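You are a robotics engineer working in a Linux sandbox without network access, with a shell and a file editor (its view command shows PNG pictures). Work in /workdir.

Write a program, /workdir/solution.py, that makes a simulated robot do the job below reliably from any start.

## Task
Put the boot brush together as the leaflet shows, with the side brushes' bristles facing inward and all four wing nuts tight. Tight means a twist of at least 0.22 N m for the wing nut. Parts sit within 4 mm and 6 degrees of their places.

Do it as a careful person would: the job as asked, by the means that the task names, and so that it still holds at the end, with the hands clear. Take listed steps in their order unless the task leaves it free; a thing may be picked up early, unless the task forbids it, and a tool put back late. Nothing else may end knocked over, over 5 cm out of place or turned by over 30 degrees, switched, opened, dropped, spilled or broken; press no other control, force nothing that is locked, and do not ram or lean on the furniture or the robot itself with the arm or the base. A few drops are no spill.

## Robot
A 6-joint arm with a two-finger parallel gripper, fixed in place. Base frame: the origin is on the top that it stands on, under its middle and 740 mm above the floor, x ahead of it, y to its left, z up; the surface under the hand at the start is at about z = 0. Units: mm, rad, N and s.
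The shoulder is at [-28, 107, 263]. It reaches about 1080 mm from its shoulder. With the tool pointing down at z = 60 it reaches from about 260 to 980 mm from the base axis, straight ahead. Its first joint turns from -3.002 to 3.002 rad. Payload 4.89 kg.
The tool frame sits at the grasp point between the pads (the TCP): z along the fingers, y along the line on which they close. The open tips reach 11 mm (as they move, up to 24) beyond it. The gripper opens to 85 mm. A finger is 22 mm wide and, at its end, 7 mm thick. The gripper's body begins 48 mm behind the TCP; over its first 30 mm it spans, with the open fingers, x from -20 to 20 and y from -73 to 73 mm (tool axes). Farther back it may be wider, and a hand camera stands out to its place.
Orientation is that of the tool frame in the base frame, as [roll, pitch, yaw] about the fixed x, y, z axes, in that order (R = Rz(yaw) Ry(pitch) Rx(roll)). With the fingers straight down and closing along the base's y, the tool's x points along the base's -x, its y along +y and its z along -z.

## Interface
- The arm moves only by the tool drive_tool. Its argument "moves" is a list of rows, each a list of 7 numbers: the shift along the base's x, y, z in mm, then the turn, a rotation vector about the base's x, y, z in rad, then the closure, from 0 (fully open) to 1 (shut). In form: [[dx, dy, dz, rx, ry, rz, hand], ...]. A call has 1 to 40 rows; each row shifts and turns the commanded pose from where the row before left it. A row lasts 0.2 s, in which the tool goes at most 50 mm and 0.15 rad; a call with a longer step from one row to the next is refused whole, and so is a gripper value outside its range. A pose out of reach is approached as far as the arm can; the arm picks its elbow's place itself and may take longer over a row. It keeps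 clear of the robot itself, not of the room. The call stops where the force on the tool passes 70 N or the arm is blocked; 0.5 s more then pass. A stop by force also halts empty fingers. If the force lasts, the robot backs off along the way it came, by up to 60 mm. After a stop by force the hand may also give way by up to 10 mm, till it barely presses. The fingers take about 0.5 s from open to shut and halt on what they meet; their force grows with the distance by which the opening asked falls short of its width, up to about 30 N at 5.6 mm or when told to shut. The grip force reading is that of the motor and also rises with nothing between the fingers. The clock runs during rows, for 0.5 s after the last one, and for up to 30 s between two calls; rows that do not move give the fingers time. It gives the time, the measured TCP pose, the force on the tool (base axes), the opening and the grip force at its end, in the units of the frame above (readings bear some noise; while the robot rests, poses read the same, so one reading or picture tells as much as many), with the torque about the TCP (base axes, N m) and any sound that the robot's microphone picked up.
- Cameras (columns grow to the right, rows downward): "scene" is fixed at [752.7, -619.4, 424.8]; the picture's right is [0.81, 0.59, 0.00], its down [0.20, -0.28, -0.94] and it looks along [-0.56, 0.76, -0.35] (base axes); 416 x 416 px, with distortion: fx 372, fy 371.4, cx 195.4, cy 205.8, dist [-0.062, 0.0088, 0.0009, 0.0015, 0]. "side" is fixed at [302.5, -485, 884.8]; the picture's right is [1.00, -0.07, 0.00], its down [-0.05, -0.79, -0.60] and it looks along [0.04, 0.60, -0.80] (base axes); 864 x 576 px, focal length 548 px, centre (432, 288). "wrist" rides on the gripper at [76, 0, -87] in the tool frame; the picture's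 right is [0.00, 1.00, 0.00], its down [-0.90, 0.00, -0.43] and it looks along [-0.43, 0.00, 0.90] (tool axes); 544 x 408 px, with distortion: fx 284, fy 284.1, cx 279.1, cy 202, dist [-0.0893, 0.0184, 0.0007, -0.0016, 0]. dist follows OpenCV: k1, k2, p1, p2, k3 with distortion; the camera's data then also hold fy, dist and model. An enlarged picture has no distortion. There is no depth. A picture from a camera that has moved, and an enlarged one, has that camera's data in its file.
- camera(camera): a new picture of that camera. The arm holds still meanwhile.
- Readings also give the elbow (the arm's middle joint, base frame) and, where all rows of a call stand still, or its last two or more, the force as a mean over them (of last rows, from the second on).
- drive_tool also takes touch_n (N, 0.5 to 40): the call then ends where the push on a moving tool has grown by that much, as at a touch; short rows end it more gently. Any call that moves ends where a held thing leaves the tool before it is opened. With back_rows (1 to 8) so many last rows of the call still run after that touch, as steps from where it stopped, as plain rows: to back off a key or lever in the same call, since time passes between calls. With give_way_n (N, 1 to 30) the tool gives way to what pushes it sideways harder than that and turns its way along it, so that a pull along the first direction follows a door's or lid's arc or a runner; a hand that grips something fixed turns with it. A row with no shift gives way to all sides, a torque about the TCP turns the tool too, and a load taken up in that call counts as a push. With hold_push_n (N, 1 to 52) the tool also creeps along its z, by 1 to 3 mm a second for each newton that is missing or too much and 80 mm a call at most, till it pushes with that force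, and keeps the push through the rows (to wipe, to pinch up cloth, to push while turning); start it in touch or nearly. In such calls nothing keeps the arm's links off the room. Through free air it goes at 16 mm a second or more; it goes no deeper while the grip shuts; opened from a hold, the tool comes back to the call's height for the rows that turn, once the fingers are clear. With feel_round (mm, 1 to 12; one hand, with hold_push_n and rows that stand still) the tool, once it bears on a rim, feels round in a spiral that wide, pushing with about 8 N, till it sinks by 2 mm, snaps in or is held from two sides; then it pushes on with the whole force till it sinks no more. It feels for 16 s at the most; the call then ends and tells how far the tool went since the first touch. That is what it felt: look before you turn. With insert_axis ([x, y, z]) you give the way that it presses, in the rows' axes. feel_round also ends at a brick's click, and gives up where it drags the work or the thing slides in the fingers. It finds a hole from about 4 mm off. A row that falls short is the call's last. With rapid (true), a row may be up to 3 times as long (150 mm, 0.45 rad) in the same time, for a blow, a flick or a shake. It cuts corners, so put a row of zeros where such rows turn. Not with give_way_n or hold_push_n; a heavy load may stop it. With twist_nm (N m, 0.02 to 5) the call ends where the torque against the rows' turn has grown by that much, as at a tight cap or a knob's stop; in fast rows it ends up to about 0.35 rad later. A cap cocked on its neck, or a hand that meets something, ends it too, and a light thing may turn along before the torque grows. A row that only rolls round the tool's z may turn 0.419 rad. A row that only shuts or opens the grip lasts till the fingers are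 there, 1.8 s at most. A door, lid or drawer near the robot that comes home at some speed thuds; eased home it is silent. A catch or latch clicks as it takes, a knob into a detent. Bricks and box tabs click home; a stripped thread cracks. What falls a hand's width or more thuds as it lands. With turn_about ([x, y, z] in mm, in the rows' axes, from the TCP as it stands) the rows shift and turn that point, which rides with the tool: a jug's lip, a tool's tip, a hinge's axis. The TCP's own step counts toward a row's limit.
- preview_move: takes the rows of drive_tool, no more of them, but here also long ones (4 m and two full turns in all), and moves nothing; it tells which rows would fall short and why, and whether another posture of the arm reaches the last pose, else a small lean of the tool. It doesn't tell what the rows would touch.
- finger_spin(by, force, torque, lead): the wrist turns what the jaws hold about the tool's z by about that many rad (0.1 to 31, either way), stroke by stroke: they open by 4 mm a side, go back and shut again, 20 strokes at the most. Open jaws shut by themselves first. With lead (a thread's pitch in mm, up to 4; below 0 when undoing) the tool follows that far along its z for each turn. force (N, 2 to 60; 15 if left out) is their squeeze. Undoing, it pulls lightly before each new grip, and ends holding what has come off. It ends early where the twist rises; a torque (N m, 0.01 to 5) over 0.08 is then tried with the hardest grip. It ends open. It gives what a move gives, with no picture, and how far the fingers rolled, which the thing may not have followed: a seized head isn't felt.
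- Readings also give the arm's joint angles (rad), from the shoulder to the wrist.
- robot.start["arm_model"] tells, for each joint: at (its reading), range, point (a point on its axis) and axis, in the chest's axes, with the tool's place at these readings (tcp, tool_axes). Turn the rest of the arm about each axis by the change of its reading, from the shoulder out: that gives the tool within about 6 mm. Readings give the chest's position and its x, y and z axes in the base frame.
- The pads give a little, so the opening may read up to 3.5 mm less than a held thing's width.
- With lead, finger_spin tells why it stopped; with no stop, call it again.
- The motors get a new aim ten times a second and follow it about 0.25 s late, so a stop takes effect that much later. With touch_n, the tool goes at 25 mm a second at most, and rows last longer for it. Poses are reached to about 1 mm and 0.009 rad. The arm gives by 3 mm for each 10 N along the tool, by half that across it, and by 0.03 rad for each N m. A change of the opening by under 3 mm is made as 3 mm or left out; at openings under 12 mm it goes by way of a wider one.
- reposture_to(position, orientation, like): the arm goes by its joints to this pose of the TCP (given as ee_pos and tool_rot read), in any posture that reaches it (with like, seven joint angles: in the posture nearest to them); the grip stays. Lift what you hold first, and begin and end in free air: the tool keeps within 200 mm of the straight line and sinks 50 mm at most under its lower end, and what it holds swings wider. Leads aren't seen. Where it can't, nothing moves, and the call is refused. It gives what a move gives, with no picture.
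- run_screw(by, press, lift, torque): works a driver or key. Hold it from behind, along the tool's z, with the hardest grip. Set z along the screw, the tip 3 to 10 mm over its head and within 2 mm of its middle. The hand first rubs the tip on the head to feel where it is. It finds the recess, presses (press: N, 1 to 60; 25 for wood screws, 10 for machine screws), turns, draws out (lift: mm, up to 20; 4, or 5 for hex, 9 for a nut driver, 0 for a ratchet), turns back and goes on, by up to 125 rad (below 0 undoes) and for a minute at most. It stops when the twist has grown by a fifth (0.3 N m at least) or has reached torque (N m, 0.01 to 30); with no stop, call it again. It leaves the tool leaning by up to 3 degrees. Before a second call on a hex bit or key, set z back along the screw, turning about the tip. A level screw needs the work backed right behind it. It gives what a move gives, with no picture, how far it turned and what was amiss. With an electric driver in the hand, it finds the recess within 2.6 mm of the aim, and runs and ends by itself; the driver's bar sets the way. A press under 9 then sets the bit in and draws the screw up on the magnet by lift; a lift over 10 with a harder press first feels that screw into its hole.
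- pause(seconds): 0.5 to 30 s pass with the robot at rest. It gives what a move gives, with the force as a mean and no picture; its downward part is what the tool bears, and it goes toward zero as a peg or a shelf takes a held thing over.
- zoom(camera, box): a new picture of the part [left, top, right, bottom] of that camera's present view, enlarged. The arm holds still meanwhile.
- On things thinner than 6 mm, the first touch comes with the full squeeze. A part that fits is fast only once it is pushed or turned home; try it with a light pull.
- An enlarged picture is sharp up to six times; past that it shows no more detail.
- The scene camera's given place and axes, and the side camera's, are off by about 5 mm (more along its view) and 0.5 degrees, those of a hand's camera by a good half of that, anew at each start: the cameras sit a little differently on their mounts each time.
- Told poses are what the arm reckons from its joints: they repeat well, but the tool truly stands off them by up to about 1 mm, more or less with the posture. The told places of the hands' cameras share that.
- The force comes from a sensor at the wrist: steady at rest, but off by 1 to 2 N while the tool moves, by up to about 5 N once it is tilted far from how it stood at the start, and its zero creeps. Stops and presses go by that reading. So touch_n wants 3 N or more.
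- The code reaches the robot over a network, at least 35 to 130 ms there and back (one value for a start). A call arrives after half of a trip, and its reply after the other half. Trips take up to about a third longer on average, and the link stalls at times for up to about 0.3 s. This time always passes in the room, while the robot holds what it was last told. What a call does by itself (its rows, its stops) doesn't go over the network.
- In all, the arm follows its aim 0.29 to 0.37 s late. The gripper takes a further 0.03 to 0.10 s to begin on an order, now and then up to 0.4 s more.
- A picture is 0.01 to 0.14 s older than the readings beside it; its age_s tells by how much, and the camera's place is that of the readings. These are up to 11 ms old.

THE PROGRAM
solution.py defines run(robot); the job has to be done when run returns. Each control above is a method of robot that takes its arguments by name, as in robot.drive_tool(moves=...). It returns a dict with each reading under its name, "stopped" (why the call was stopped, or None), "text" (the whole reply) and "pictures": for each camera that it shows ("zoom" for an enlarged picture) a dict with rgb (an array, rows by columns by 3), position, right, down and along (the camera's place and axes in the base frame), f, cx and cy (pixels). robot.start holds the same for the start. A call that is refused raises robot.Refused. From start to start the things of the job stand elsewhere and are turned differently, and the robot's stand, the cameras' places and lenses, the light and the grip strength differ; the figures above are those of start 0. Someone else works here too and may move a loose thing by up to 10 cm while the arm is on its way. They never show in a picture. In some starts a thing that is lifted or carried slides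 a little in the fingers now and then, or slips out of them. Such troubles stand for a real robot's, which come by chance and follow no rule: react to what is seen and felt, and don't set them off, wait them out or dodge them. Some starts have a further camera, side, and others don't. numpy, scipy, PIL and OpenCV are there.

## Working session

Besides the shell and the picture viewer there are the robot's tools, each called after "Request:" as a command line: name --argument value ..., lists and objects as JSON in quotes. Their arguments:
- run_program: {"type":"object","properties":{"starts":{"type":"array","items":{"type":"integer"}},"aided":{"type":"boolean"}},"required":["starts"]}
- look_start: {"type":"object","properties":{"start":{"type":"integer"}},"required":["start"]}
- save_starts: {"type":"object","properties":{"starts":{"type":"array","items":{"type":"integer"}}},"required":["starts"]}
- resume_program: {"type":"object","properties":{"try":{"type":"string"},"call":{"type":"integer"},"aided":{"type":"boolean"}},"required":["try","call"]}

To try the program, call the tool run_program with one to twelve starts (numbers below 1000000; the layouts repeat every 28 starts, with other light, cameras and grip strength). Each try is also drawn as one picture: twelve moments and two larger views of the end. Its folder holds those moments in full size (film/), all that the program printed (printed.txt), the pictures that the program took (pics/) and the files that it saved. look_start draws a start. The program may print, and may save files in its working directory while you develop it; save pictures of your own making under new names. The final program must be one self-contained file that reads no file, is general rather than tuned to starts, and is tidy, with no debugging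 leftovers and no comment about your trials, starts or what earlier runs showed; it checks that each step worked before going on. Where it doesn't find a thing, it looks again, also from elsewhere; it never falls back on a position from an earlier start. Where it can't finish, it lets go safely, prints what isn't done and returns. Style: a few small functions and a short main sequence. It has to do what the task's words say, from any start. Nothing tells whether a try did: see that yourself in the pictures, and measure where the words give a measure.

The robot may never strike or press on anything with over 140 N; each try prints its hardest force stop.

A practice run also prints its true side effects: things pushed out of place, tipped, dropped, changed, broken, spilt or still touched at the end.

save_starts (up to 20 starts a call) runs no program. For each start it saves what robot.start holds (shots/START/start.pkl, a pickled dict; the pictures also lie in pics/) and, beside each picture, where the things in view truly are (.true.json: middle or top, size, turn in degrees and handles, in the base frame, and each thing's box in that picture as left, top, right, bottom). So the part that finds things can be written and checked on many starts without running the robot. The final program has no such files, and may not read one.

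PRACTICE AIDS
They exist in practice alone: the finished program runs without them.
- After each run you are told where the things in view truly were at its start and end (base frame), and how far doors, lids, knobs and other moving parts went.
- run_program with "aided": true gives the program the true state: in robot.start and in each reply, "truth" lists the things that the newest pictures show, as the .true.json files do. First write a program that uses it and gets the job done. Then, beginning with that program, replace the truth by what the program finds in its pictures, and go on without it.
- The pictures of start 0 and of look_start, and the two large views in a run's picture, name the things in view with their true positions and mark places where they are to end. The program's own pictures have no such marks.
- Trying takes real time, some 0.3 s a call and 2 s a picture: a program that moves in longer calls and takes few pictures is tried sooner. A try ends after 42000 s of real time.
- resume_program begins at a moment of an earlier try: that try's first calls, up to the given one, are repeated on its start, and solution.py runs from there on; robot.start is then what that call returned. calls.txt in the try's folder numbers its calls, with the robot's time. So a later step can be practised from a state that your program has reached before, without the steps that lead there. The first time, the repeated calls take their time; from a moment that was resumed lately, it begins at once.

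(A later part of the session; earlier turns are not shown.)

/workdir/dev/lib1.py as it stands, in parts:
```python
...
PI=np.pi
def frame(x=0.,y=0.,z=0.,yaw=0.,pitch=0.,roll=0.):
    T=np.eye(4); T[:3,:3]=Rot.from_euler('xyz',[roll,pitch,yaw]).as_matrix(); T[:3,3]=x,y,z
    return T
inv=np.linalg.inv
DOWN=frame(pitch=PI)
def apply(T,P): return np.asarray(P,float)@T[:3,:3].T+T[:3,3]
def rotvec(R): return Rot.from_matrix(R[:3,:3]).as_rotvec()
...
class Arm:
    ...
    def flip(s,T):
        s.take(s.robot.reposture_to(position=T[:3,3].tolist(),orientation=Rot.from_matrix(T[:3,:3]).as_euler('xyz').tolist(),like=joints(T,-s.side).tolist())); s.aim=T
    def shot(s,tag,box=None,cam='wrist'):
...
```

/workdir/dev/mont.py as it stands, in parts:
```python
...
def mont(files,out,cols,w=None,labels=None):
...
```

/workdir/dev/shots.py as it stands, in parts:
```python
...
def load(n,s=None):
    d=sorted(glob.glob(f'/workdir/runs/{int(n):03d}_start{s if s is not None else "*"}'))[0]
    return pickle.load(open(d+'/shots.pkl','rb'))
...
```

View /workdir/dev/m1.png

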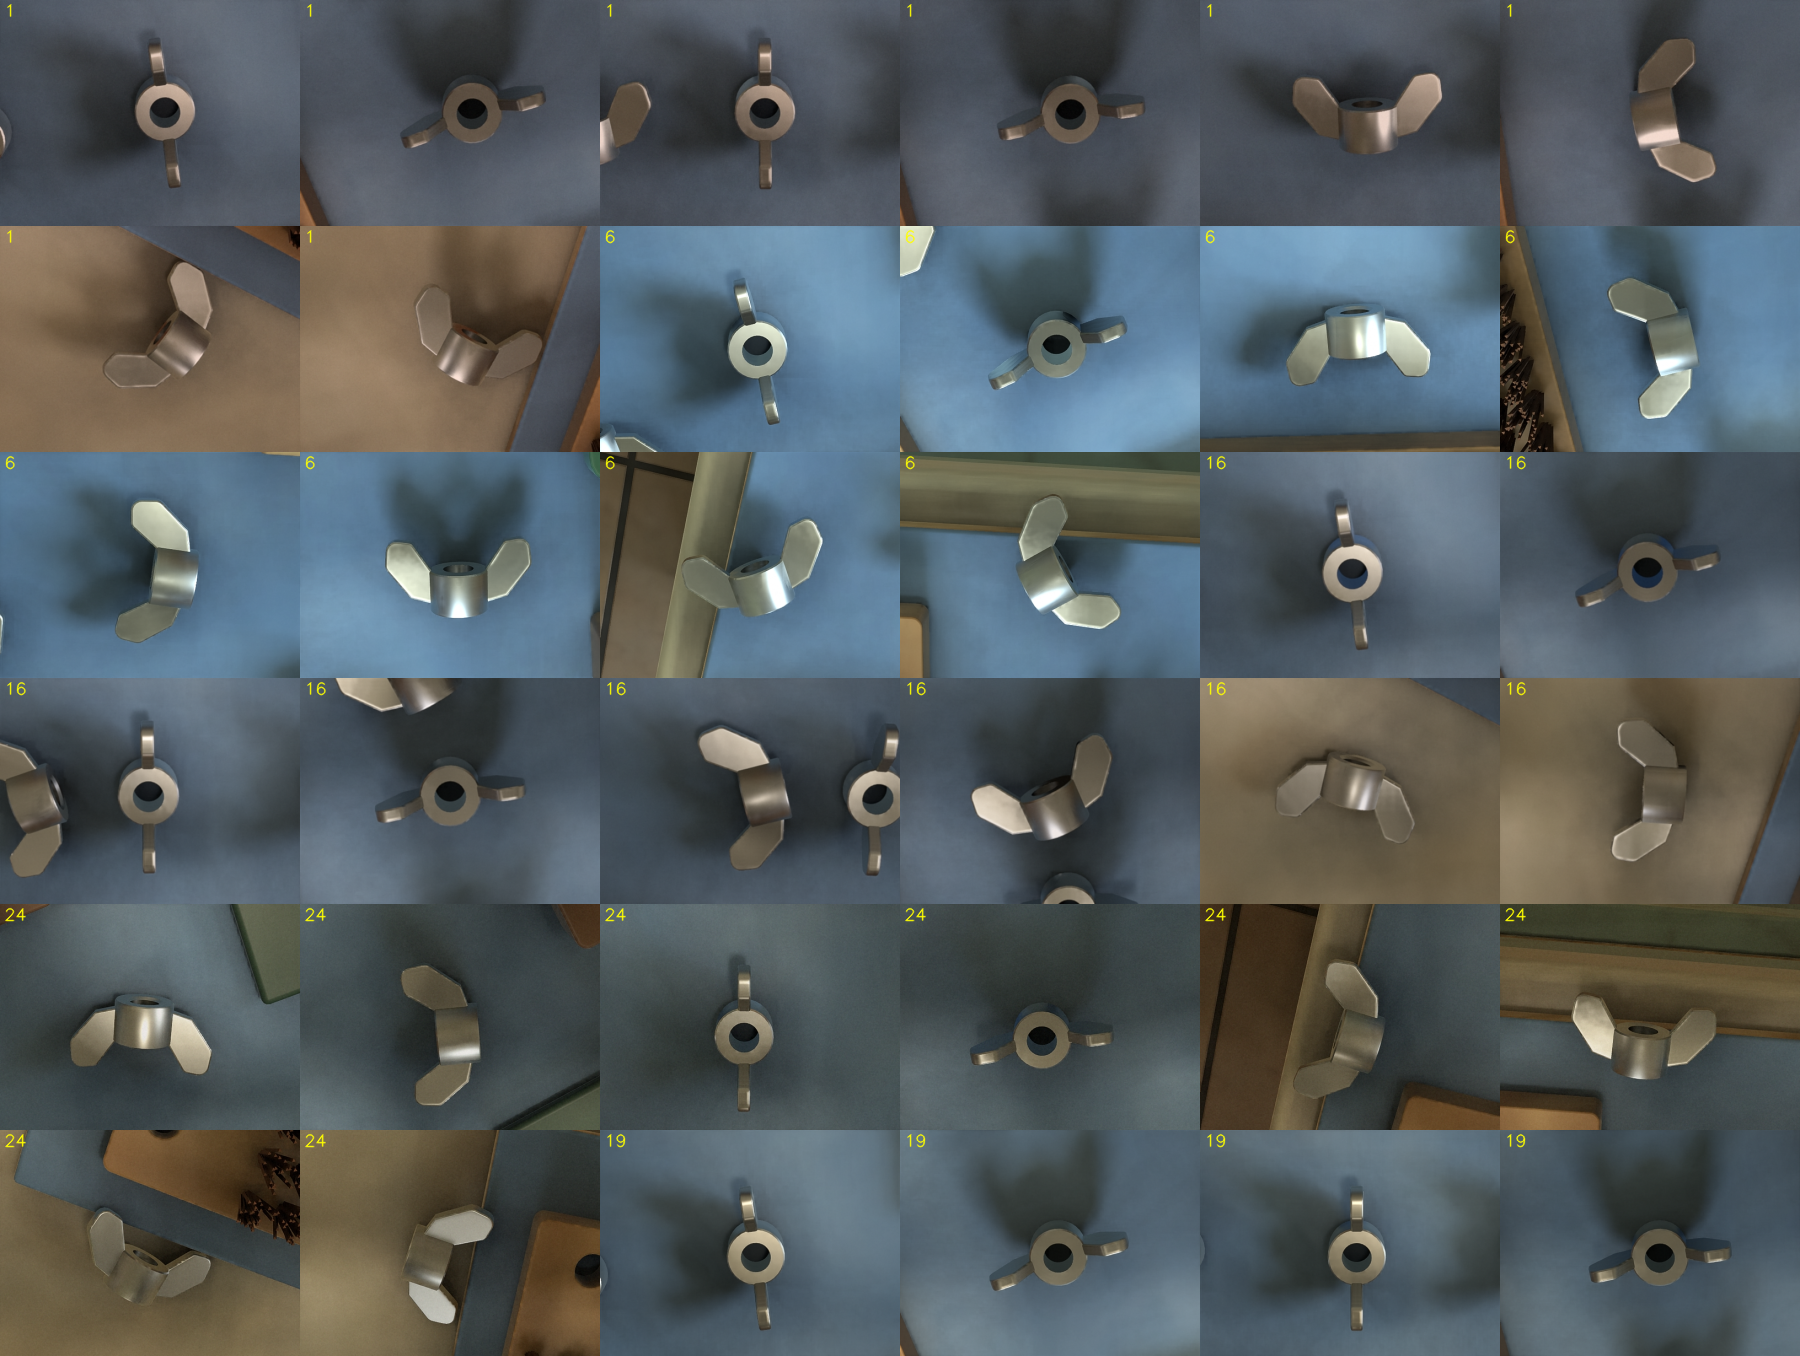

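View /workdir/dev/m2.png

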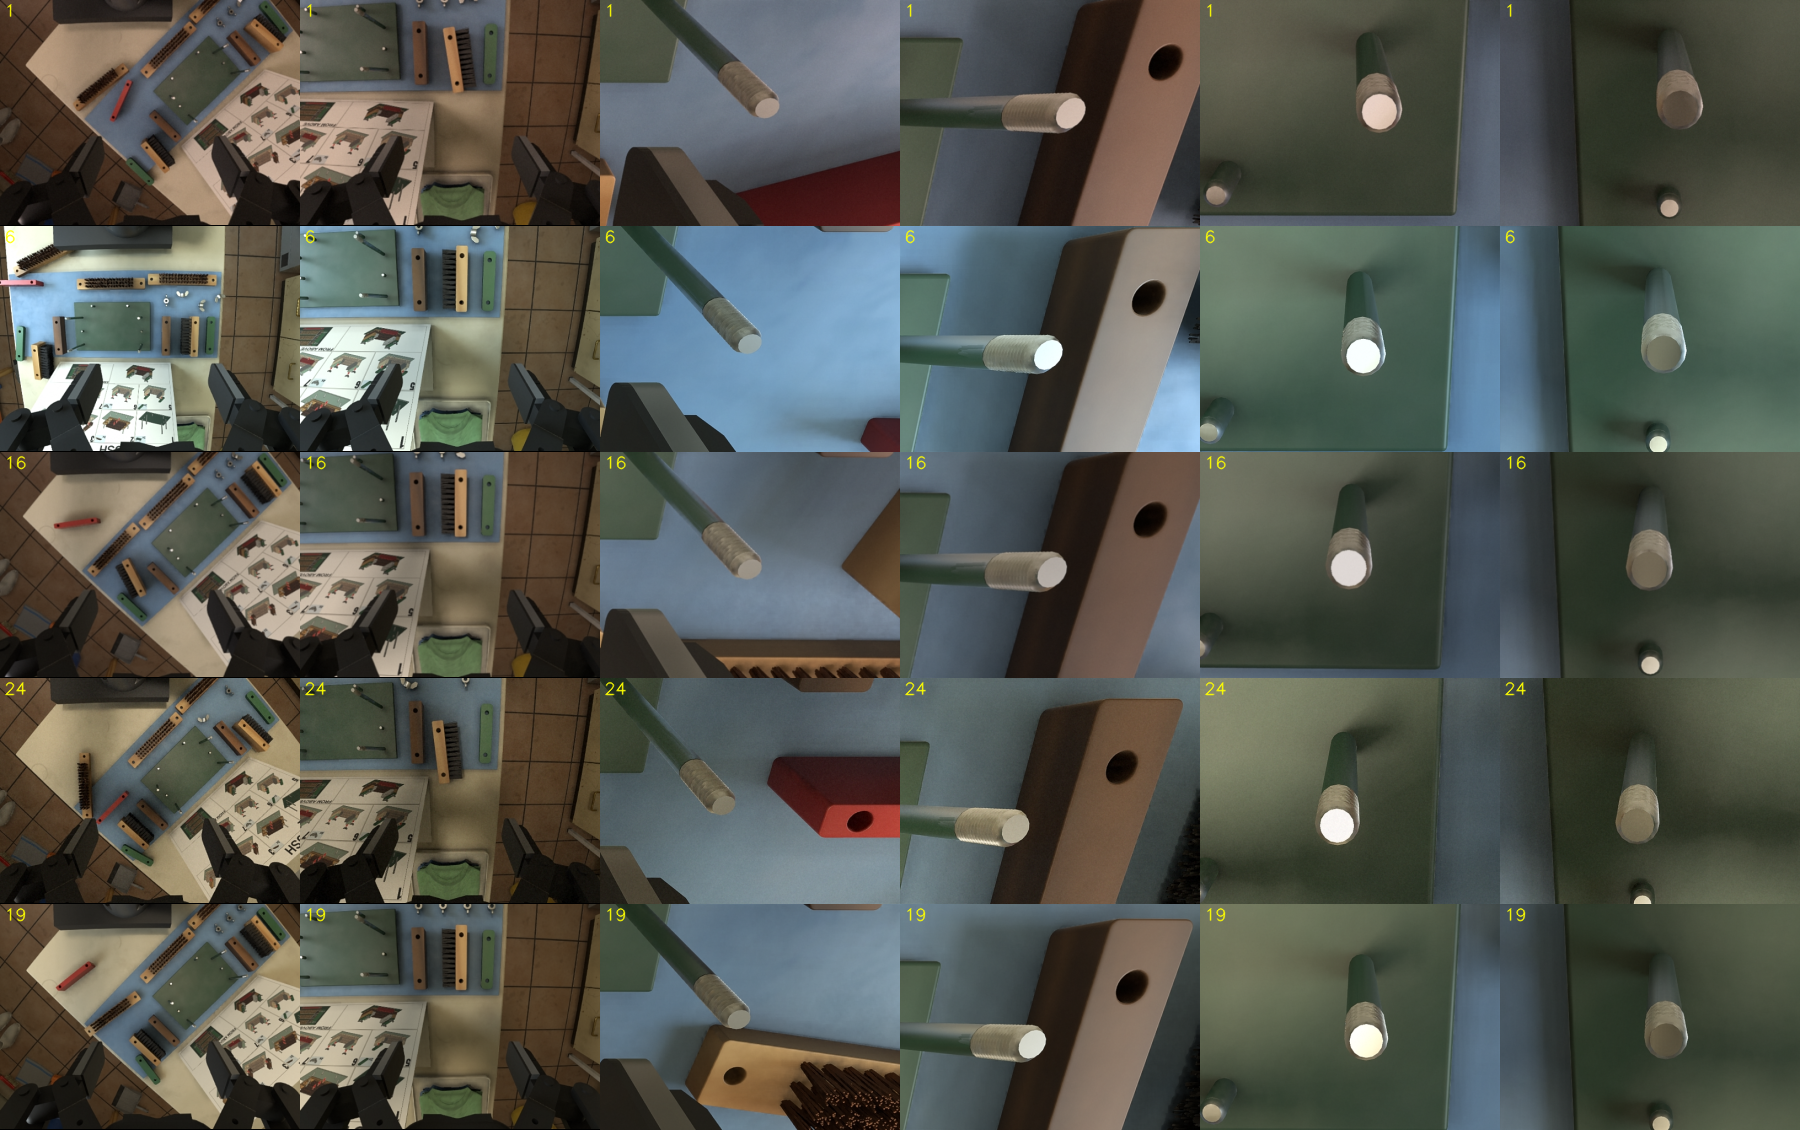

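```bash
cd /workdir/dev; cat > vis.py <<'E'
from lib1 import frame,inv,apply,rotvec,PI,DOWN,Rot,np,cv2
def twist(v):
    T=np.eye(4); T[:3,:3]=Rot.from_rotvec(v[3:]).as_matrix(); T[:3,3]=v[:3]; return T
def unit(v): return v/np.linalg.norm(v,axis=-1,keepdims=True)
def circle(r,x=0.,y=0.,n=32):
    a=np.arange(n)*2*PI/n
    return np.c_[x+r*np.cos(a),y+r*np.sin(a)]
def rectangle(l,w,x=0.,y=0.): return np.array([[1,1],[-1,1],[-1,-1],[1,-1]])*[l/2,w/2]+[x,y]
class Shape:
    """Sampled edges (point, tangent, the two face normals, outline-only flag, weight) and convex solids."""
    def __init__(s): s.edges=np.zeros((0,14)); s.solids=[]
    def edge(s,a,b,n1,n2,T,step,weight,outline=0):
        a,b=apply(T,a),apply(T,b); n=max(1,round(np.linalg.norm(b-a)/step)); R=T[:3,:3]
        rows=[[*(a+(b-a)*(k+.5)/n),*unit(b-a),*R@n1,*R@n2,outline,weight] for k in range(n)]
        s.edges=np.vstack([s.edges,rows])
    def prism(s,poly,z0,z1,T=np.eye(4),step=3,top=1,bottom=1,sides=1,solid=True):
        nxt=np.roll(poly,-1,0); normals=np.c_[unit(nxt-poly)[:,::-1]*[1,-1],np.zeros(len(poly))]
        for a,b,n,before in zip(poly,nxt,normals,np.roll(normals,1,0)):
            for z,up,weight in((z1,1,top),(z0,-1,bottom)):
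                if weight: s.edge([*a,z],[*b,z],np.array([0,0,up]),n if solid else np.array([0,0,up]),T,step,weight)
            if sides: s.edge([*a,z0],[*a,z1],n,before,T,step,sides,1)
        if solid:
            planes=np.vstack([np.c_[normals,-(normals[:,:2]*poly).sum(1)],[0,0,1,-z1],[0,0,-1,z0]])
            s.solids.append(planes@inv(T))
        return s
    def hole(s,r,x,z0,z1,weight=1): return s.prism(circle(r,x),z0,z1,top=weight,bottom=weight,sides=0,solid=False)
def hidden(points,eye,solids):
    out=np.zeros(len(points),bool)
    for planes in solids:
        at=points@planes[:,:3].T+planes[:,3]+.3; rate=(eye-points)@planes[:,:3].T+1e-9
        enter=np.where(rate<0,-at/rate,0).max(1); leave=np.where(rate>0,-at/rate,1).min(1)
        out|=np.maximum(enter,0)<np.minimum(leave,1)
    return out
def visible(shape,eye,others=()):
    e=shape.edges; f1,f2=[((eye-e[:,:3])*e[:,k:k+3]).sum(1)>0 for k in(6,9)]
    e=e[np.where(e[:,12]>0,f1!=f2,f1|f2)]
    return e[~hidden(e[:,:3],eye,[*shape.solids,*others])]
def tip(gap): return -33.3+np.sqrt(57.5**2-(gap/2-5.5)**2)
def box_planes(T,half): return np.c_[np.vstack([np.eye(3),-np.eye(3)]),-np.tile(half,2)]@inv(T)
def hand_boxes(gap):
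    g,t=gap/2,tip(gap); out=[]
    for s in(1,-1):
        out+=[((0,s*(g+3.5),t-19),(11,3.5,19)),((0,s*(g+10),t-27),(8,4,12)),((0,s*(g+16),t-50),(18,15,16)),((0,s*(g/2+36),-62),(20,g/2+16,24))]
    out+=[((0,0,-88),(38,45,40))]
    return [(frame(*c),np.array(h,float)) for c,h in out]
class View:
    def __init__(s,pic,tool,gap,mount=np.eye(4)):
        s.pic=pic; s.tool=tool; s.told=np.eye(4)
        s.told[:3]=np.c_[pic['right'],pic['down'],pic['along'],pic['position']]
        s.camera=s.told@mount
        s.image=cv2.GaussianBlur(pic['rgb'].astype(np.float32),(0,0),.7)
        s.hand=[box_planes(tool@T,h+1.5) for T,h in hand_boxes(gap)]
    @property
    def eye(s): return s.camera[:3,3]
    def project(s,P,camera=None):
        c=apply(inv(s.camera if camera is None else camera),P); p=s.pic
        z=np.maximum(c[...,2],1); x,y=np.clip(c[...,0]/z,-1.5,1.5),np.clip(c[...,1]/z,-1.5,1.5)
        k1,k2,p1,p2,_=p.get('dist',np.zeros(5)); r2=x*x+y*y; g=1+k1*r2+k2*r2*r2
        x,y=x*g+2*p1*x*y+p2*(r2+2*x*x),y*g+p1*(r2+2*y*y)+2*p2*x*y
        return np.stack([p['cx']+p['f']*x,p['cy']+p.get('fy',p['f'])*y],-1)-.5
    def inside(s,uv,m=3): return ((uv>m)&(uv<np.array(s.image.shape[1::-1])-1-m)).all(-1)
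    def sample(s,uv):
        return cv2.remap(s.image,uv.astype(np.float32),None,cv2.INTER_LINEAR,borderMode=cv2.BORDER_REPLICATE)
def match_edges(view,shape,T,reach):
    back=inv(T); e=visible(shape,apply(back,view.eye),[p@T for p in view.hand])
    P=apply(T,e[:,:3]); uv=view.project(P); t=view.project(P+.5*e[:,3:6]@T[:3,:3].T)-uv
    scale=view.pic['f']/np.linalg.norm(P-view.eye,axis=1)
    keep=view.inside(uv)&(np.linalg.norm(t,axis=1)>.15*scale)
    if not keep.any(): return None
    e,uv,t,scale=e[keep],uv[keep],unit(t[keep]),scale[keep]; n=t[:,::-1]*[1,-1]
    span=max(1.5,reach*np.median(scale)); offs=np.arange(-np.ceil(span)-1,np.ceil(span)+1.1,.5)
    lanes=[view.sample(uv[:,None]+offs[:,None]*n[:,None]+k*t[:,None]*np.clip(.25*scale,.7,2)[:,None,None]) for k in(-1,0,1)]
    prof=sum(lanes)/3; level=prof.mean((1,2))[:,None]+25
    across=np.linalg.norm(prof[:,3:]-prof[:,:-3],axis=2)/level
    along=np.linalg.norm(lanes[2]-lanes[0],axis=2)[:,2:-1]/level
    offs=offs[:-3]+.75
    a,b,c=across[:,:-2],across[:,1:-1],across[:,2:]
    clear=np.maximum(b-.7*along[:,1:-1],0); strength=clear**2/(clear**2+.06**2)
    score=np.where((b>=a)&(b>c),strength*b**.3*np.exp(-(offs[1:-1]/span)**2),0)
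    i=np.arange(len(e)); k=score.argmax(1); a,b,c=a[i,k],b[i,k],c[i,k]
    d=offs[k+1]+.25*np.clip((a-c)/np.minimum(a-2*b+c,-1e-9),-1,1)
    return dict(points=e[:,:3],normal=n,target=uv+d[:,None]*n,weight=e[:,13],strength=np.where(score[i,k]>0,strength[i,k],0),scale=scale,off=d)
def fit(views,shape,T,prior=(20,20,5,.1,.1,.3),reaches=(4,3,2,1.4,1,.7,.5),mount=None,dbg=None):
    """Returns the pose, the share of edges found, and the camera mount."""
    n=6 if mount is None else 12; sigma=np.array([*prior,3,3,3,.006,.006,.006][:n]); x=np.zeros(n)
    def state(x): return T@twist(x[:6]),[v.camera if mount is None else v.told@mount@twist(x[6:]) for v in views]
    for reach in reaches:
        pose,cams=state(x)
        for v,c in zip(views,cams): v.camera=c
        found=[match_edges(v,shape,pose,reach) for v in views]
        if not any(found): return T,0.,mount
        def residual(x):
            pose,cams=state(x)
            return np.concatenate([((v.project(apply(pose,m['points']),c)-m['target'])*m['normal']).sum(1)/m['scale'] for v,c,m in zip(views,cams,found) if m])
        weight,strength,scale=[np.concatenate([m[k] for m in found if m]) for k in('weight','strength','scale')]
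        noise=np.hypot(.12,.4/scale); r=residual(x); J=np.stack([(residual(x+d)-r)/1e-4 for d in np.eye(n)*1e-4],1)
        dx=np.zeros(n)
        for _ in range(6):
            w=weight*strength/(1+((r+J@dx)/np.maximum(reach/2,2*noise))**2)**2/(4*noise)**2
            dx=np.linalg.solve(J.T*w@J+np.diag(sigma**-2.),-J.T@(w*r)-x/sigma**2)
        x=x+dx
    pose,cams=state(x)
    for v,c in zip(views,cams): v.camera=c
    r=r+J@dx; quality=np.average(strength*np.exp(-(r/(3*noise))**2),weights=weight)
    if dbg is not None: dbg.update(r=r,w=w,found=found,cov=np.linalg.inv(J.T*w@J+np.diag(sigma**-2.)),noise=noise)
    return pose,quality,None if mount is None else mount@twist(x[6:])
def draw(view,shape,T,im=None,col=(0,255,255),z=1):
    if im is None: im=cv2.resize(cv2.cvtColor(view.pic['rgb'],cv2.COLOR_RGB2BGR),None,fx=z,fy=z,interpolation=cv2.INTER_CUBIC)
    e=visible(shape,apply(inv(T),view.eye),[p@T for p in view.hand])
    for u,v in (view.project(apply(T,e[:,:3]))+.5)*z-.5:
        cv2.circle(im,(int(round(u*8)),int(round(v*8))),4,col,-1,cv2.LINE_AA,3)
    return im
STUDS=[(x,y) for x in(-105,105) for y in(-33,63)]
def plate_shape(l=270,w=174,zt=6,sx=105,sy=48,y0=15,top=117,rt=3,r=4,px=60,py=-72,pz=31,mz=16):
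    s=Shape().prism(rectangle(l,w),0,zt-.3,step=6,bottom=0,sides=0)
    for x,y,z in [(a*sx,y0+b*sy,top) for a in(-1,1) for b in(-1,1)]+[(a*px,py,pz) for a in(-1,1)]+[(a*sx,y0,mz) for a in(-1,1)]:
        s.prism(circle(rt,x,y,20),z-1,z,bottom=0,sides=0).prism(circle(r,x,y,48),zt,z-2,step=6,top=0,bottom=0)
    return s
E
cat > cal.py <<'E'
from vis import *; from shots import *; import time
def views(S,mount=np.eye(4)): return [View(x['pic'],x['pose'],x['gap'],mount) for x in S]
def trueplate(S):
    so=[t for t in S[0]['truth'] if 'plate' in t['name']][0]; return frame(*so['centre'][:2],9,np.radians(so['yaw']))
if __name__=='__main__':
  sh=plate_shape(); M={}
  for s in (1,6,16,19,24):
    S=load(7,s); P=trueplate(S)
    for tags in (('cal',),('cal2',),('cal','cal2'),('cal','cal2','stud')):
        V=views([x for x in S if x['tag'] in tags]); t=time.time()
        T,q,m=fit(V,sh,P,(5,5,.3,.001,.001,.02),(8,6,4,3,2,1.4,1,.7,.5),np.eye(4))
        print(s,tags,len(V),round(q,2),(inv(P)@T)[:3,3].round(2),rotvec(inv(P)@T).round(4),m[:3,3].round(2),rotvec(m).round(4),round(time.time()-t,1))
    M[s]=(T,m)
  pickle.dump(M,open('mounts.pkl','wb'))
  mont([draw(v,sh,T) for v in [V[1],V[3]]+V[4:6]+V[-2:]],'m.png',3)
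E
python3 cal.py
```

```text
Traceback (most recent call last):
  File "/workdir/dev/cal.py", line 8, in <module>
    S=load(7,s); P=trueplate(S)
                   ~~~~~~~~~^^^
  File "/workdir/dev/cal.py", line 4, in trueplate
    so=[t for t in S[0]['truth'] if 'plate' in t['name']][0]; return frame(*so['centre'][:2],9,np.radians(so['yaw']))
       ~~~~~~~~~~~~~~~~~~~~~~~~~~~~~~~~~~~~~~~~~~~~~~~~~~^^^
IndexError: list index out of range
```

View /workdir/dev/m.png

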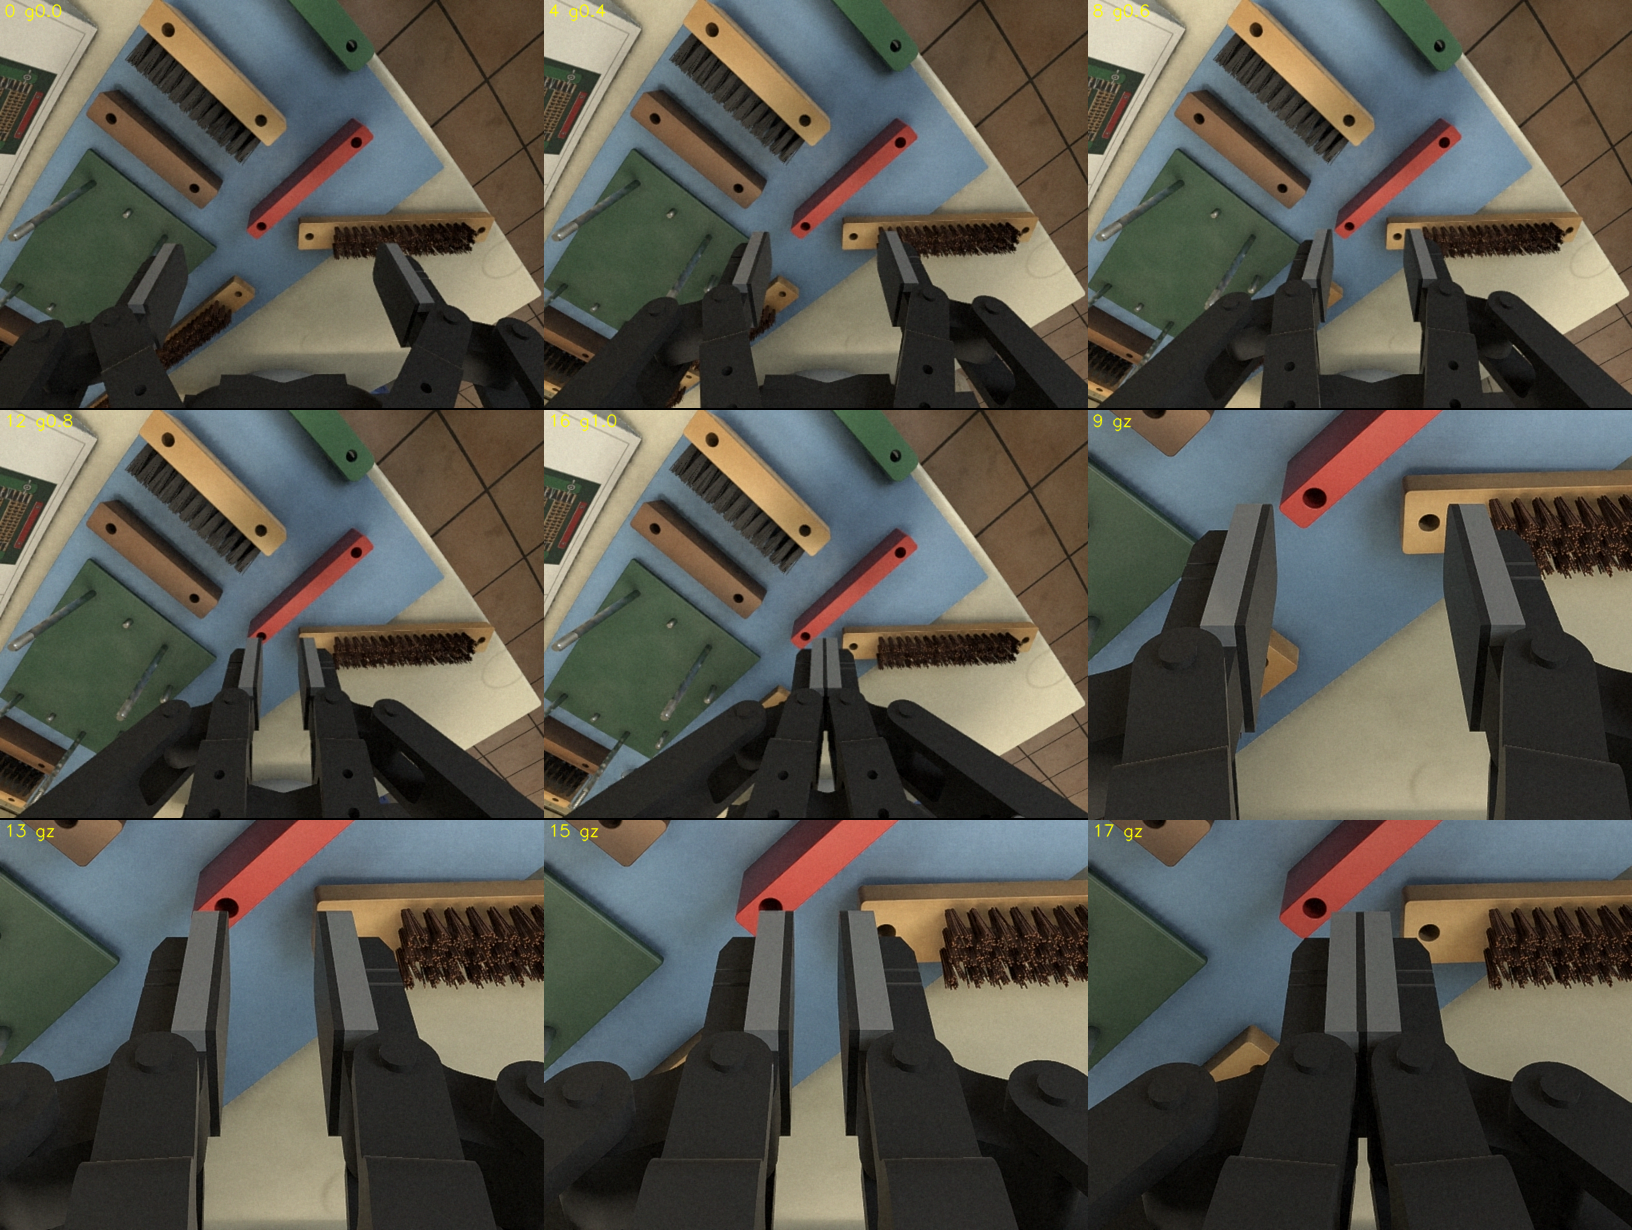

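```bash
cd /workdir/dev; python3 - <<'E'
s=open('cal.py').read()
s=s.replace("so=[t for t in S[0]['truth'] if 'plate' in t['name']][0]","so=[t for x in S for t in (x['truth'] or []) if 'plate' in t['name']][0]")
open('cal.py','w').write(s)
E
python3 cal.py
```

```text
1 ('cal',) 3 0.75 [-0.21  0.9   0.01] [ 0.0001  0.0003 -0.0002] [-3.49  0.13  1.62] [ 0.0027 -0.0036 -0.0006] 0.2
1 ('cal2',) 3 0.76 [0.62 0.56 0.01] [ 0.0001  0.0001 -0.0013] [-4.07 -0.36  1.1 ] [ 0.0008 -0.0023  0.0013] 0.2
1 ('cal', 'cal2') 6 0.74 [0.39 0.67 0.01] [ 0.0003  0.0003 -0.0026] [-3.77 -0.24  1.06] [ 0.0015 -0.0037  0.0021] 0.4
1 ('cal', 'cal2', 'stud') 12 0.71 [0.45 0.6  0.01] [ 0.0003  0.0004 -0.0037] [-3.97 -0.02  0.64] [ 0.0018 -0.0035  0.0036] 0.7
6 ('cal',) 3 0.78 [-0.75 -0.15 -0.  ] [-0.0002  0.0003 -0.0008] [-1.73 -1.39 -0.79] [ 0.002  -0.0005  0.    ] 0.2
6 ('cal2',) 3 0.78 [-0.01 -0.23  0.01] [-0.0003  0.0005 -0.0025] [-2.18 -1.78 -0.55] [0.0017 0.0004 0.0019] 0.2
6 ('cal', 'cal2') 6 0.77 [-0.25 -0.24  0.  ] [-0.0003  0.0008 -0.0032] [-1.94 -1.69 -0.66] [ 0.0016 -0.0007  0.0022] 0.4
6 ('cal', 'cal2', 'stud') 12 0.76 [-0.24 -0.23 -0.  ] [-0.0006  0.0009 -0.0018] [-2.39 -1.35 -1.03] [0.0022 0.0009 0.0015] 0.7
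16 ('cal',) 3 0.78 [-0.   -0.9   0.04] [-0.0003  0.0001 -0.0039] [ 0.09 -1.55  3.21] [-0.0015  0.0004  0.0005] 0.2
16 ('cal2',) 3 0.77 [-0.07 -0.7   0.04] [-0.0004  0.     -0.002 ] [-0.15 -1.44  3.44] [-0.0006  0.0017 -0.0003] 0.2
16 ('cal', 'cal2') 6 0.77 [-0.06 -0.8   0.04] [-0.0007  0.0001 -0.0017] [-0.03 -1.52  3.41] [-0.0013  0.0014 -0.0009] 0.4
16 ('cal', 'cal2', 'stud') 12 0.75 [-0.02 -0.8   0.03] [-0.0008  0.0001  0.0002] [-0.14 -1.05  3.21] [-0.      0.0021 -0.0026] 0.7
19 ('cal',) 3 0.8 [-0.08  0.04 -0.04] [-0.0001  0.0002 -0.0023] [-2.04 -2.29 -5.88] [0.0022 0.0007 0.001 ] 0.2
19 ('cal2',) 3 0.79 [ 0.19 -0.04 -0.04] [-0.0004  0.0003 -0.0026] [-2.54 -2.24 -6.06] [0.0023 0.0021 0.0024] 0.2
19 ('cal', 'cal2') 6 0.8 [ 0.08 -0.02 -0.04] [-0.0003  0.0006 -0.0024] [-2.32 -2.27 -6.02] [0.0023 0.0013 0.0018] 0.4
19 ('cal', 'cal2', 'stud') 12 0.77 [ 0.14 -0.04 -0.05] [-0.0004  0.0009 -0.0014] [-2.74 -2.18 -6.28] [0.0023 0.0028 0.0011] 0.7
24 ('cal',) 3 0.8 [-0.17  0.33 -0.01] [-0.0001 -0.0001 -0.0027] [ 1.44 -4.15 -3.51] [0.0012 0.0046 0.001 ] 0.2
24 ('cal2',) 3 0.79 [-0.36  0.23 -0.01] [-0.0002  0.     -0.0035] [ 1.74 -4.28 -3.55] [0.0011 0.0041 0.0017] 0.2
24 ('cal', 'cal2') 6 0.79 [-0.29  0.25 -0.01] [-0.0002 -0.      0.0001] [ 1.44 -4.35 -3.57] [ 0.0008  0.0057 -0.0016] 0.4
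24 ('cal', 'cal2', 'stud') 12 0.54 [-0.06  0.32 -0.02] [-0.0003  0.0005  0.0026] [ 0.88 -1.63 -3.06] [ 0.0085  0.0076 -0.0004] 0.7
```

```bash
cd /workdir/dev; cat > dims.py <<'E'
from cal import *
def tune(make,p0,data,steps=(.6,.3,.12),free=None,refit=None):
    p=dict(p0)
    def score(p):
        sh=make(**p); tot=0
        for V,T in data:
            for v in V:
                m=match_edges(v,sh,T,1.2)
                if m: tot+=(m['weight']*m['strength']*np.exp(-(m['off']/m['scale']/np.hypot(.3,.7/m['scale']))**2)).mean()
        return tot/sum(len(V) for V,T in data)
    for st in steps:
        best=score(p)
        for k in (free or p):
            for sg in (1,-1):
                while True:
                    q=dict(p); q[k]=round(q[k]+sg*st,2); s=score(q)
                    if s>best: p,best=q,s
                    else: break
        print(p,round(best,3),flush=True)
        if refit: data=refit(make(**p),data)
    return p,data
if __name__=='__main__':
    p=dict(l=270,w=174,zt=6,sx=105,sy=48,y0=15,top=117,rt=3,r=4,px=60,py=-72,pz=31,mz=16)
    Ss=[load(7,s) for s in (1,6,16,19)]
    def refit(sh,data):
        out=[]
        for S in Ss:
            V=views([x for x in S if x['tag'] in ('cal2','stud')])
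            T,q,m=fit(V,sh,trueplate(S),(5,5,.3,.001,.001,.02),(8,6,4,3,2,1.4,1,.7,.5),np.eye(4)); out.append((V,T))
            print(round(q,2),(inv(trueplate(S))@T)[:3,3].round(2),rotvec(inv(trueplate(S))@T).round(4),m[:3,3].round(2),rotvec(m).round(4))
        return out
    data=refit(plate_shape(),None)
    p,data=tune(plate_shape,p,data,(.6,.3,.3,.15,.15),refit=refit)
    V,T=data[3]; sh=plate_shape(**p)
    mont([draw(v,sh,T) for v in V[:2]+V[-2:]],'m.png',2)
E
time python3 dims.py
```

```text
0.72 [0.59 0.49 0.01] [ 0.      0.0002 -0.0037] [-4.25  0.08  0.39] [ 0.0015 -0.0021  0.0042]
0.75 [-0.1  -0.21  0.  ] [-0.0005  0.0006 -0.0019] [-2.39 -1.23 -1.13] [0.0028 0.0012 0.0018]
0.73 [-0.11 -0.64  0.03] [-0.0003  0.0003  0.    ] [-0.32 -0.76  2.75] [ 0.0013  0.0027 -0.0021]
0.75 [ 0.18 -0.06 -0.05] [-0.0004  0.0006 -0.0013] [-2.83 -1.69 -6.74] [0.0035 0.0035 0.0017]
{'l': 270, 'w': 174, 'zt': 6, 'sx': 105, 'sy': 48, 'y0': 15, 'top': 116.4, 'rt': 3, 'r': 4, 'px': 60, 'py': -72.6, 'pz': 32.2, 'mz': 18.4} 0.685
0.79 [0.64 0.55 0.01] [ 0.0003  0.0002 -0.0036] [-4.07 -0.18  0.59] [ 0.0009 -0.0028  0.0036]
0.82 [-0.03 -0.15  0.  ] [-0.0004  0.0007 -0.0024] [-2.32 -1.44 -1.14] [0.002  0.0009 0.002 ]
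0.8 [-0.04 -0.6   0.03] [-0.0002  0.0001  0.    ] [-0.23 -1.12  2.88] [ 0.0001  0.0022 -0.0024]
0.82 [ 0.21 -0.02 -0.05] [-0.0001  0.0004 -0.0017] [-2.64 -1.9  -6.64] [0.0028 0.0027 0.0016]
{'l': 270, 'w': 174.3, 'zt': 6, 'sx': 105, 'sy': 48, 'y0': 15, 'top': 116.4, 'rt': 3, 'r': 4, 'px': 60, 'py': -72.6, 'pz': 32.2, 'mz': 18.4} 0.71
0.8 [0.64 0.55 0.01] [ 0.0003  0.0002 -0.0033] [-4.07 -0.16  0.55] [ 0.0009 -0.0028  0.0032]
0.82 [-0.03 -0.17  0.  ] [-0.0005  0.0007 -0.0024] [-2.34 -1.41 -1.19] [0.002 0.001 0.002]
0.8 [-0.04 -0.62  0.03] [-0.0003  0.0001  0.0002] [-0.25 -1.14  2.85] [-0.0002  0.0023 -0.0026]
0.82 [ 0.21 -0.04 -0.05] [-0.0002  0.0004 -0.0017] [-2.64 -1.89 -6.7 ] [0.0027 0.0027 0.0017]
{'l': 270, 'w': 174.3, 'zt': 6, 'sx': 105, 'sy': 48, 'y0': 15, 'top': 116.4, 'rt': 3, 'r': 4, 'px': 60, 'py': -72.6, 'pz': 32.2, 'mz': 18.7} 0.713
0.79 [0.64 0.55 0.01] [ 0.0003  0.0002 -0.0034] [-4.06 -0.17  0.54] [ 0.0008 -0.0028  0.0033]
0.82 [-0.04 -0.17  0.  ] [-0.0005  0.0007 -0.0023] [-2.34 -1.42 -1.2 ] [0.002 0.001 0.002]
0.8 [-0.04 -0.62  0.03] [-0.0003  0.0001  0.0001] [-0.25 -1.14  2.84] [-0.0002  0.0023 -0.0025]
0.82 [ 0.2  -0.04 -0.05] [-0.0002  0.0004 -0.0016] [-2.65 -1.9  -6.7 ] [0.0026 0.0027 0.0015]
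{'l': 270, 'w': 174.15, 'zt': 6.15, 'sx': 105, 'sy': 48, 'y0': 15, 'top': 116.4, 'rt': 3, 'r': 3.85, 'px': 60.15, 'py': -72.45, 'pz': 32.5, 'mz': 18.55} 0.736
0.81 [0.63 0.55 0.01] [ 0.0004  0.     -0.0035] [-3.87 -0.17  0.55] [ 0.0009 -0.0035  0.0031]
0.83 [-0.04 -0.16  0.01] [-0.0005  0.0006 -0.0023] [-2.28 -1.49 -1.21] [0.0017 0.0008 0.0018]
0.82 [-0.05 -0.61  0.03] [-0.0003 -0.      0.0002] [-0.23 -1.15  2.82] [-0.0002  0.0022 -0.0026]
0.83 [ 0.19 -0.04 -0.05] [-0.0002  0.0003 -0.0018] [-2.58 -1.94 -6.72] [0.0025 0.0024 0.0016]
{'l': 270, 'w': 174.15, 'zt': 6.15, 'sx': 105, 'sy': 48, 'y0': 15, 'top': 116.4, 'rt': 3, 'r': 3.85, 'px': 60.15, 'py': -72.45, 'pz': 32.5, 'mz': 18.55} 0.736
0.81 [0.63 0.55 0.01] [ 0.0004  0.     -0.0035] [-3.87 -0.17  0.55] [ 0.0009 -0.0035  0.0031]
0.83 [-0.04 -0.16  0.01] [-0.0005  0.0006 -0.0023] [-2.28 -1.49 -1.21] [0.0017 0.0008 0.0018]
0.82 [-0.05 -0.61  0.03] [-0.0003 -0.      0.0002] [-0.23 -1.15  2.82] [-0.0002  0.0022 -0.0026]
0.83 [ 0.19 -0.04 -0.05] [-0.0002  0.0003 -0.0018] [-2.58 -1.94 -6.72] [0.0025 0.0024 0.0016]
real	0m54.707s
user	0m53.032s
sys	0m0.609s
```

View /workdir/dev/m.png

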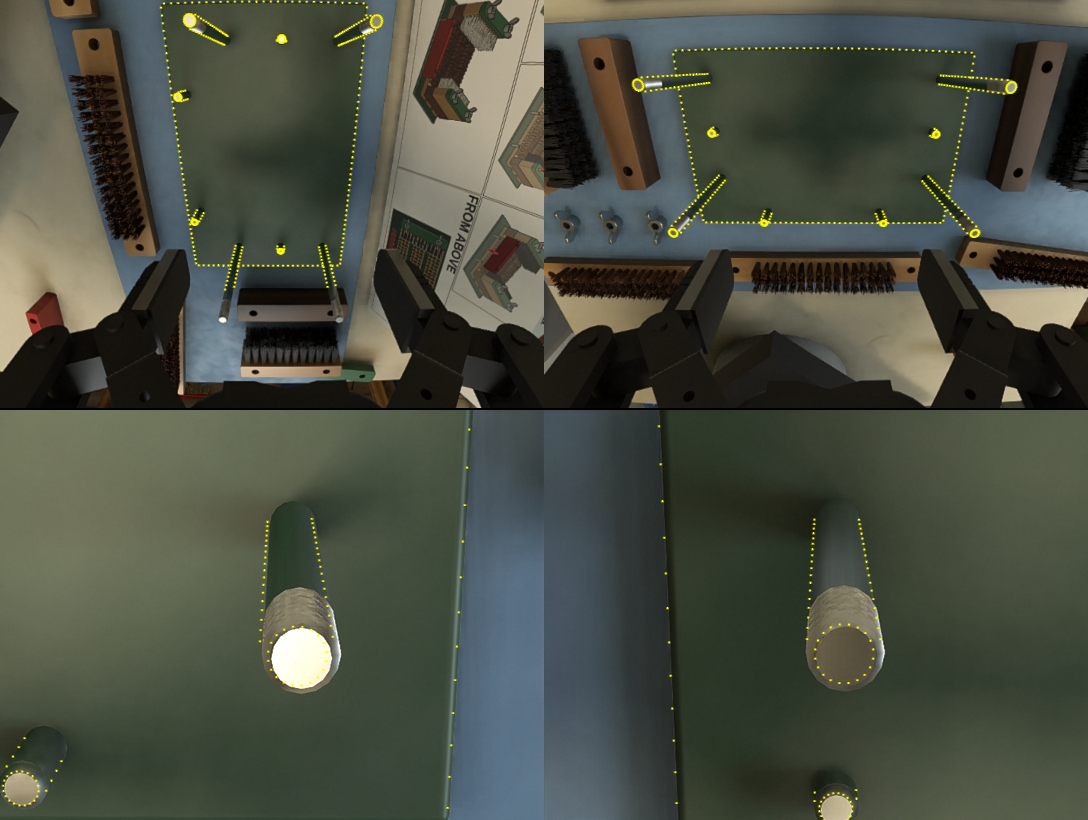

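```bash
cd /workdir/dev; python3 - <<'E'
s=open('vis.py').read()
s=s.replace("top=117,rt=3,r=4,px=60,py=-72,pz=31,mz=16","top=116.5,rt=3,r=3.9,px=60,py=-72.5,pz=32.5,mz=18.5")
s+='''
def bar_shape(l=136,w=28,h=30,d=48,r=5,f=.3,y=0,bristle=None):
    s=Shape().prism(rectangle(l,w,0,y),.3,h-f,step=4,bottom=.3,sides=.5)
    for x in(-d,d): s.prism(circle(r,x,0,24),0,h,top=1.5,bottom=0,sides=0,solid=False)
    if bristle: s.prism(rectangle(*bristle[:4]),*bristle[4:],top=0,bottom=0,sides=0)
    return s
def nut_shape(R=8.3,r=4.4,h=12.5,t=1.75,ax=8,az=2,bx=14,bz=3.5,cx=21,cz=13,dx=21,dz=18,ex=19,ez=21,fx=14,fz=21,gx=8,gz=12,ch=.3):
    s=Shape().prism(circle(R,n=40),ch,h-ch,step=1.5)
    s.prism(circle(r,n=24),h-1,h,bottom=0,sides=0,solid=False).prism(circle(r,n=24),-1,0,frame(roll=PI),bottom=0,sides=0,solid=False)
    wing=np.array([(ax,az),(bx,bz),(cx,cz),(dx,dz),(ex,ez),(fx,fz),(gx,gz)])
    for yaw in(0,PI): s.prism(wing,-t,t,frame(yaw=yaw,roll=PI/2),step=1.3)
    return s
'''
s=s.replace("            for z,up,weight in((z1,1,top),(z0,-1,bottom)):","            for z,up,weight in((z1,1,top),(z0,-1,bottom)):")
open('vis.py','w').write(s)
E
cat > dims2.py <<'E'
from dims import *
data={}; MM={}
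for s in (1,6,16,19):
    S=load(7,s); V=views([x for x in S if x['tag'] in ('cal2','stud')])
    T,q,m=fit(V,plate_shape(),trueplate(S),(5,5,.3,.001,.001,.02),(8,6,4,3,2,1.4,1,.7,.5),np.eye(4)); MM[s]=m
    for i,x in enumerate(S):
        if x['tag'] in('sole brush','spacer rail','side brush','top bar','mud scraper bar') and i+1<len(S) and S[i+1]['tag']==x['tag'] and np.linalg.norm(x['pose'][:3,3]-S[i+1]['pose'][:3,3])<95 and np.allclose(x['pose'][:3,:3],S[i+1]['pose'][:3,:3],atol=.02):
            mid=(x['pose'][:3,3]+S[i+1]['pose'][:3,3])/2
            t=min([t for t in x['truth'] if t['name']==x['tag']],key=lambda t:np.linalg.norm(t['centre'][:2]-mid[:2]))
            if t['tilt']: continue
            T=frame(*t['centre'][:2],t['foot_top_z'][0],np.radians(t['yaw'])-(PI/2 if t['size'][1]>t['size'][0] else 0))
            if x['tag']=='side brush': T=T@frame(0,-14)
            data.setdefault(x['tag'],[]).append((views(S[i:i+2],m),T))
S=load(7,24); V=views([x for x in S if x['tag'] in ('cal2',)]); MM[24]=fit(V,plate_shape(),trueplate(S),(5,5,.3,.001,.001,.02),(8,6,4,3,2,1.4,1,.7,.5),np.eye(4))[2]
pickle.dump(MM,open('mounts.pkl','wb'))
ims=[]
for name,p,br in (('sole brush',dict(l=234,w=36,h=16,d=105,r=5,f=.3),(172,36,0,0,16,38)),('spacer rail',dict(l=136,w=28,h=30,d=48,r=5,f=.3),None),('side brush',dict(l=136,w=26,h=45,d=48,r=5,f=.3,y=0),(124,28,0,27,4,41)),('top bar',dict(l=136,w=28,h=12,d=48,r=5,f=.3),None),('mud scraper bar',dict(l=150,w=16,h=40,d=60,r=5,f=.3),None)):
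    make=lambda **k:bar_shape(**k,bristle=br)
    def refit(sh,d): return [(V,fit(V,sh,T,(5,5,.02,.001,.001,.05))[0]) for V,T in d]
    d=refit(make(**p),data[name][:8]); print(name,len(d))
    p,d=tune(make,p,d,(1,.5,.2,.1),refit=refit)
    print([(inv(a[1])@b[1])[:2,3].round(1) for a,b in zip(data[name],d)])
    ims.append(draw(d[-1][0][0],make(**p),d[-1][1],z=1.5)[:450,150:700])
mont(ims,'m.png',3)
E
time python3 dims2.py | awk '!/^\{/ || ++n%4==0'
```

```text
sole brush 8
{'l': 235.1, 'w': 36, 'h': 14.9, 'd': 105.7, 'r': 4.5, 'f': 0.0} 0.676
[array([2.5, 1.1]), array([-2.2,  1.6]), array([ 1.7, -0.3]), array([-1.9, -0. ]), array([ 2.2, -0.1]), array([ 1.9, -0.1]), array([-2.1,  0. ]), array([-2.7,  0.1])]
spacer rail 8
{'l': 135.1, 'w': 27.5, 'h': 29.4, 'd': 48, 'r': 4.8, 'f': -0.1} 0.775
[array([-0.2,  1.5]), array([-1.2, -0.4]), array([0.2, 0.2]), array([-0.1,  0.2]), array([0.3, 0.6]), array([ 0.3, -0.4]), array([0.1, 1.2]), array([-0.4, -0.1])]
side brush 7
{'l': 135.3, 'w': 23.9, 'h': 44.3, 'd': 48, 'r': 4.8, 'f': -0.1, 'y': 0} 0.904
[array([ 0.5, -1.3]), array([ 0.8, -0.7]), array([-0.2, -0.8]), array([ 0.1, -1. ]), array([ 0.2, -0.7]), array([-0.3, -1.3]), array([-0.5, -0.6])]
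top bar 8
{'l': 135.6, 'w': 27.5, 'h': 11.2, 'd': 48, 'r': 4.9, 'f': 0.0} 0.715
[array([-0.1,  1.9]), array([-1.2, -0.8]), array([0.4, 0.1]), array([-0.2,  0. ]), array([1., 0.]), array([0.9, 0.1]), array([ 0.1, -0.6]), array([-0.6, -0.5])]
mud scraper bar 4
{'l': 149.6, 'w': 15.8, 'h': 39.1, 'd': 60.1, 'r': 4.9, 'f': 0.4} 0.81
[array([ 0.6, -0.8]), array([0.1, 0.4]), array([-0.4,  0.3]), array([-0.1, -0.7])]
real	0m16.782s
user	0m16.149s
sys	0m0.482s
```

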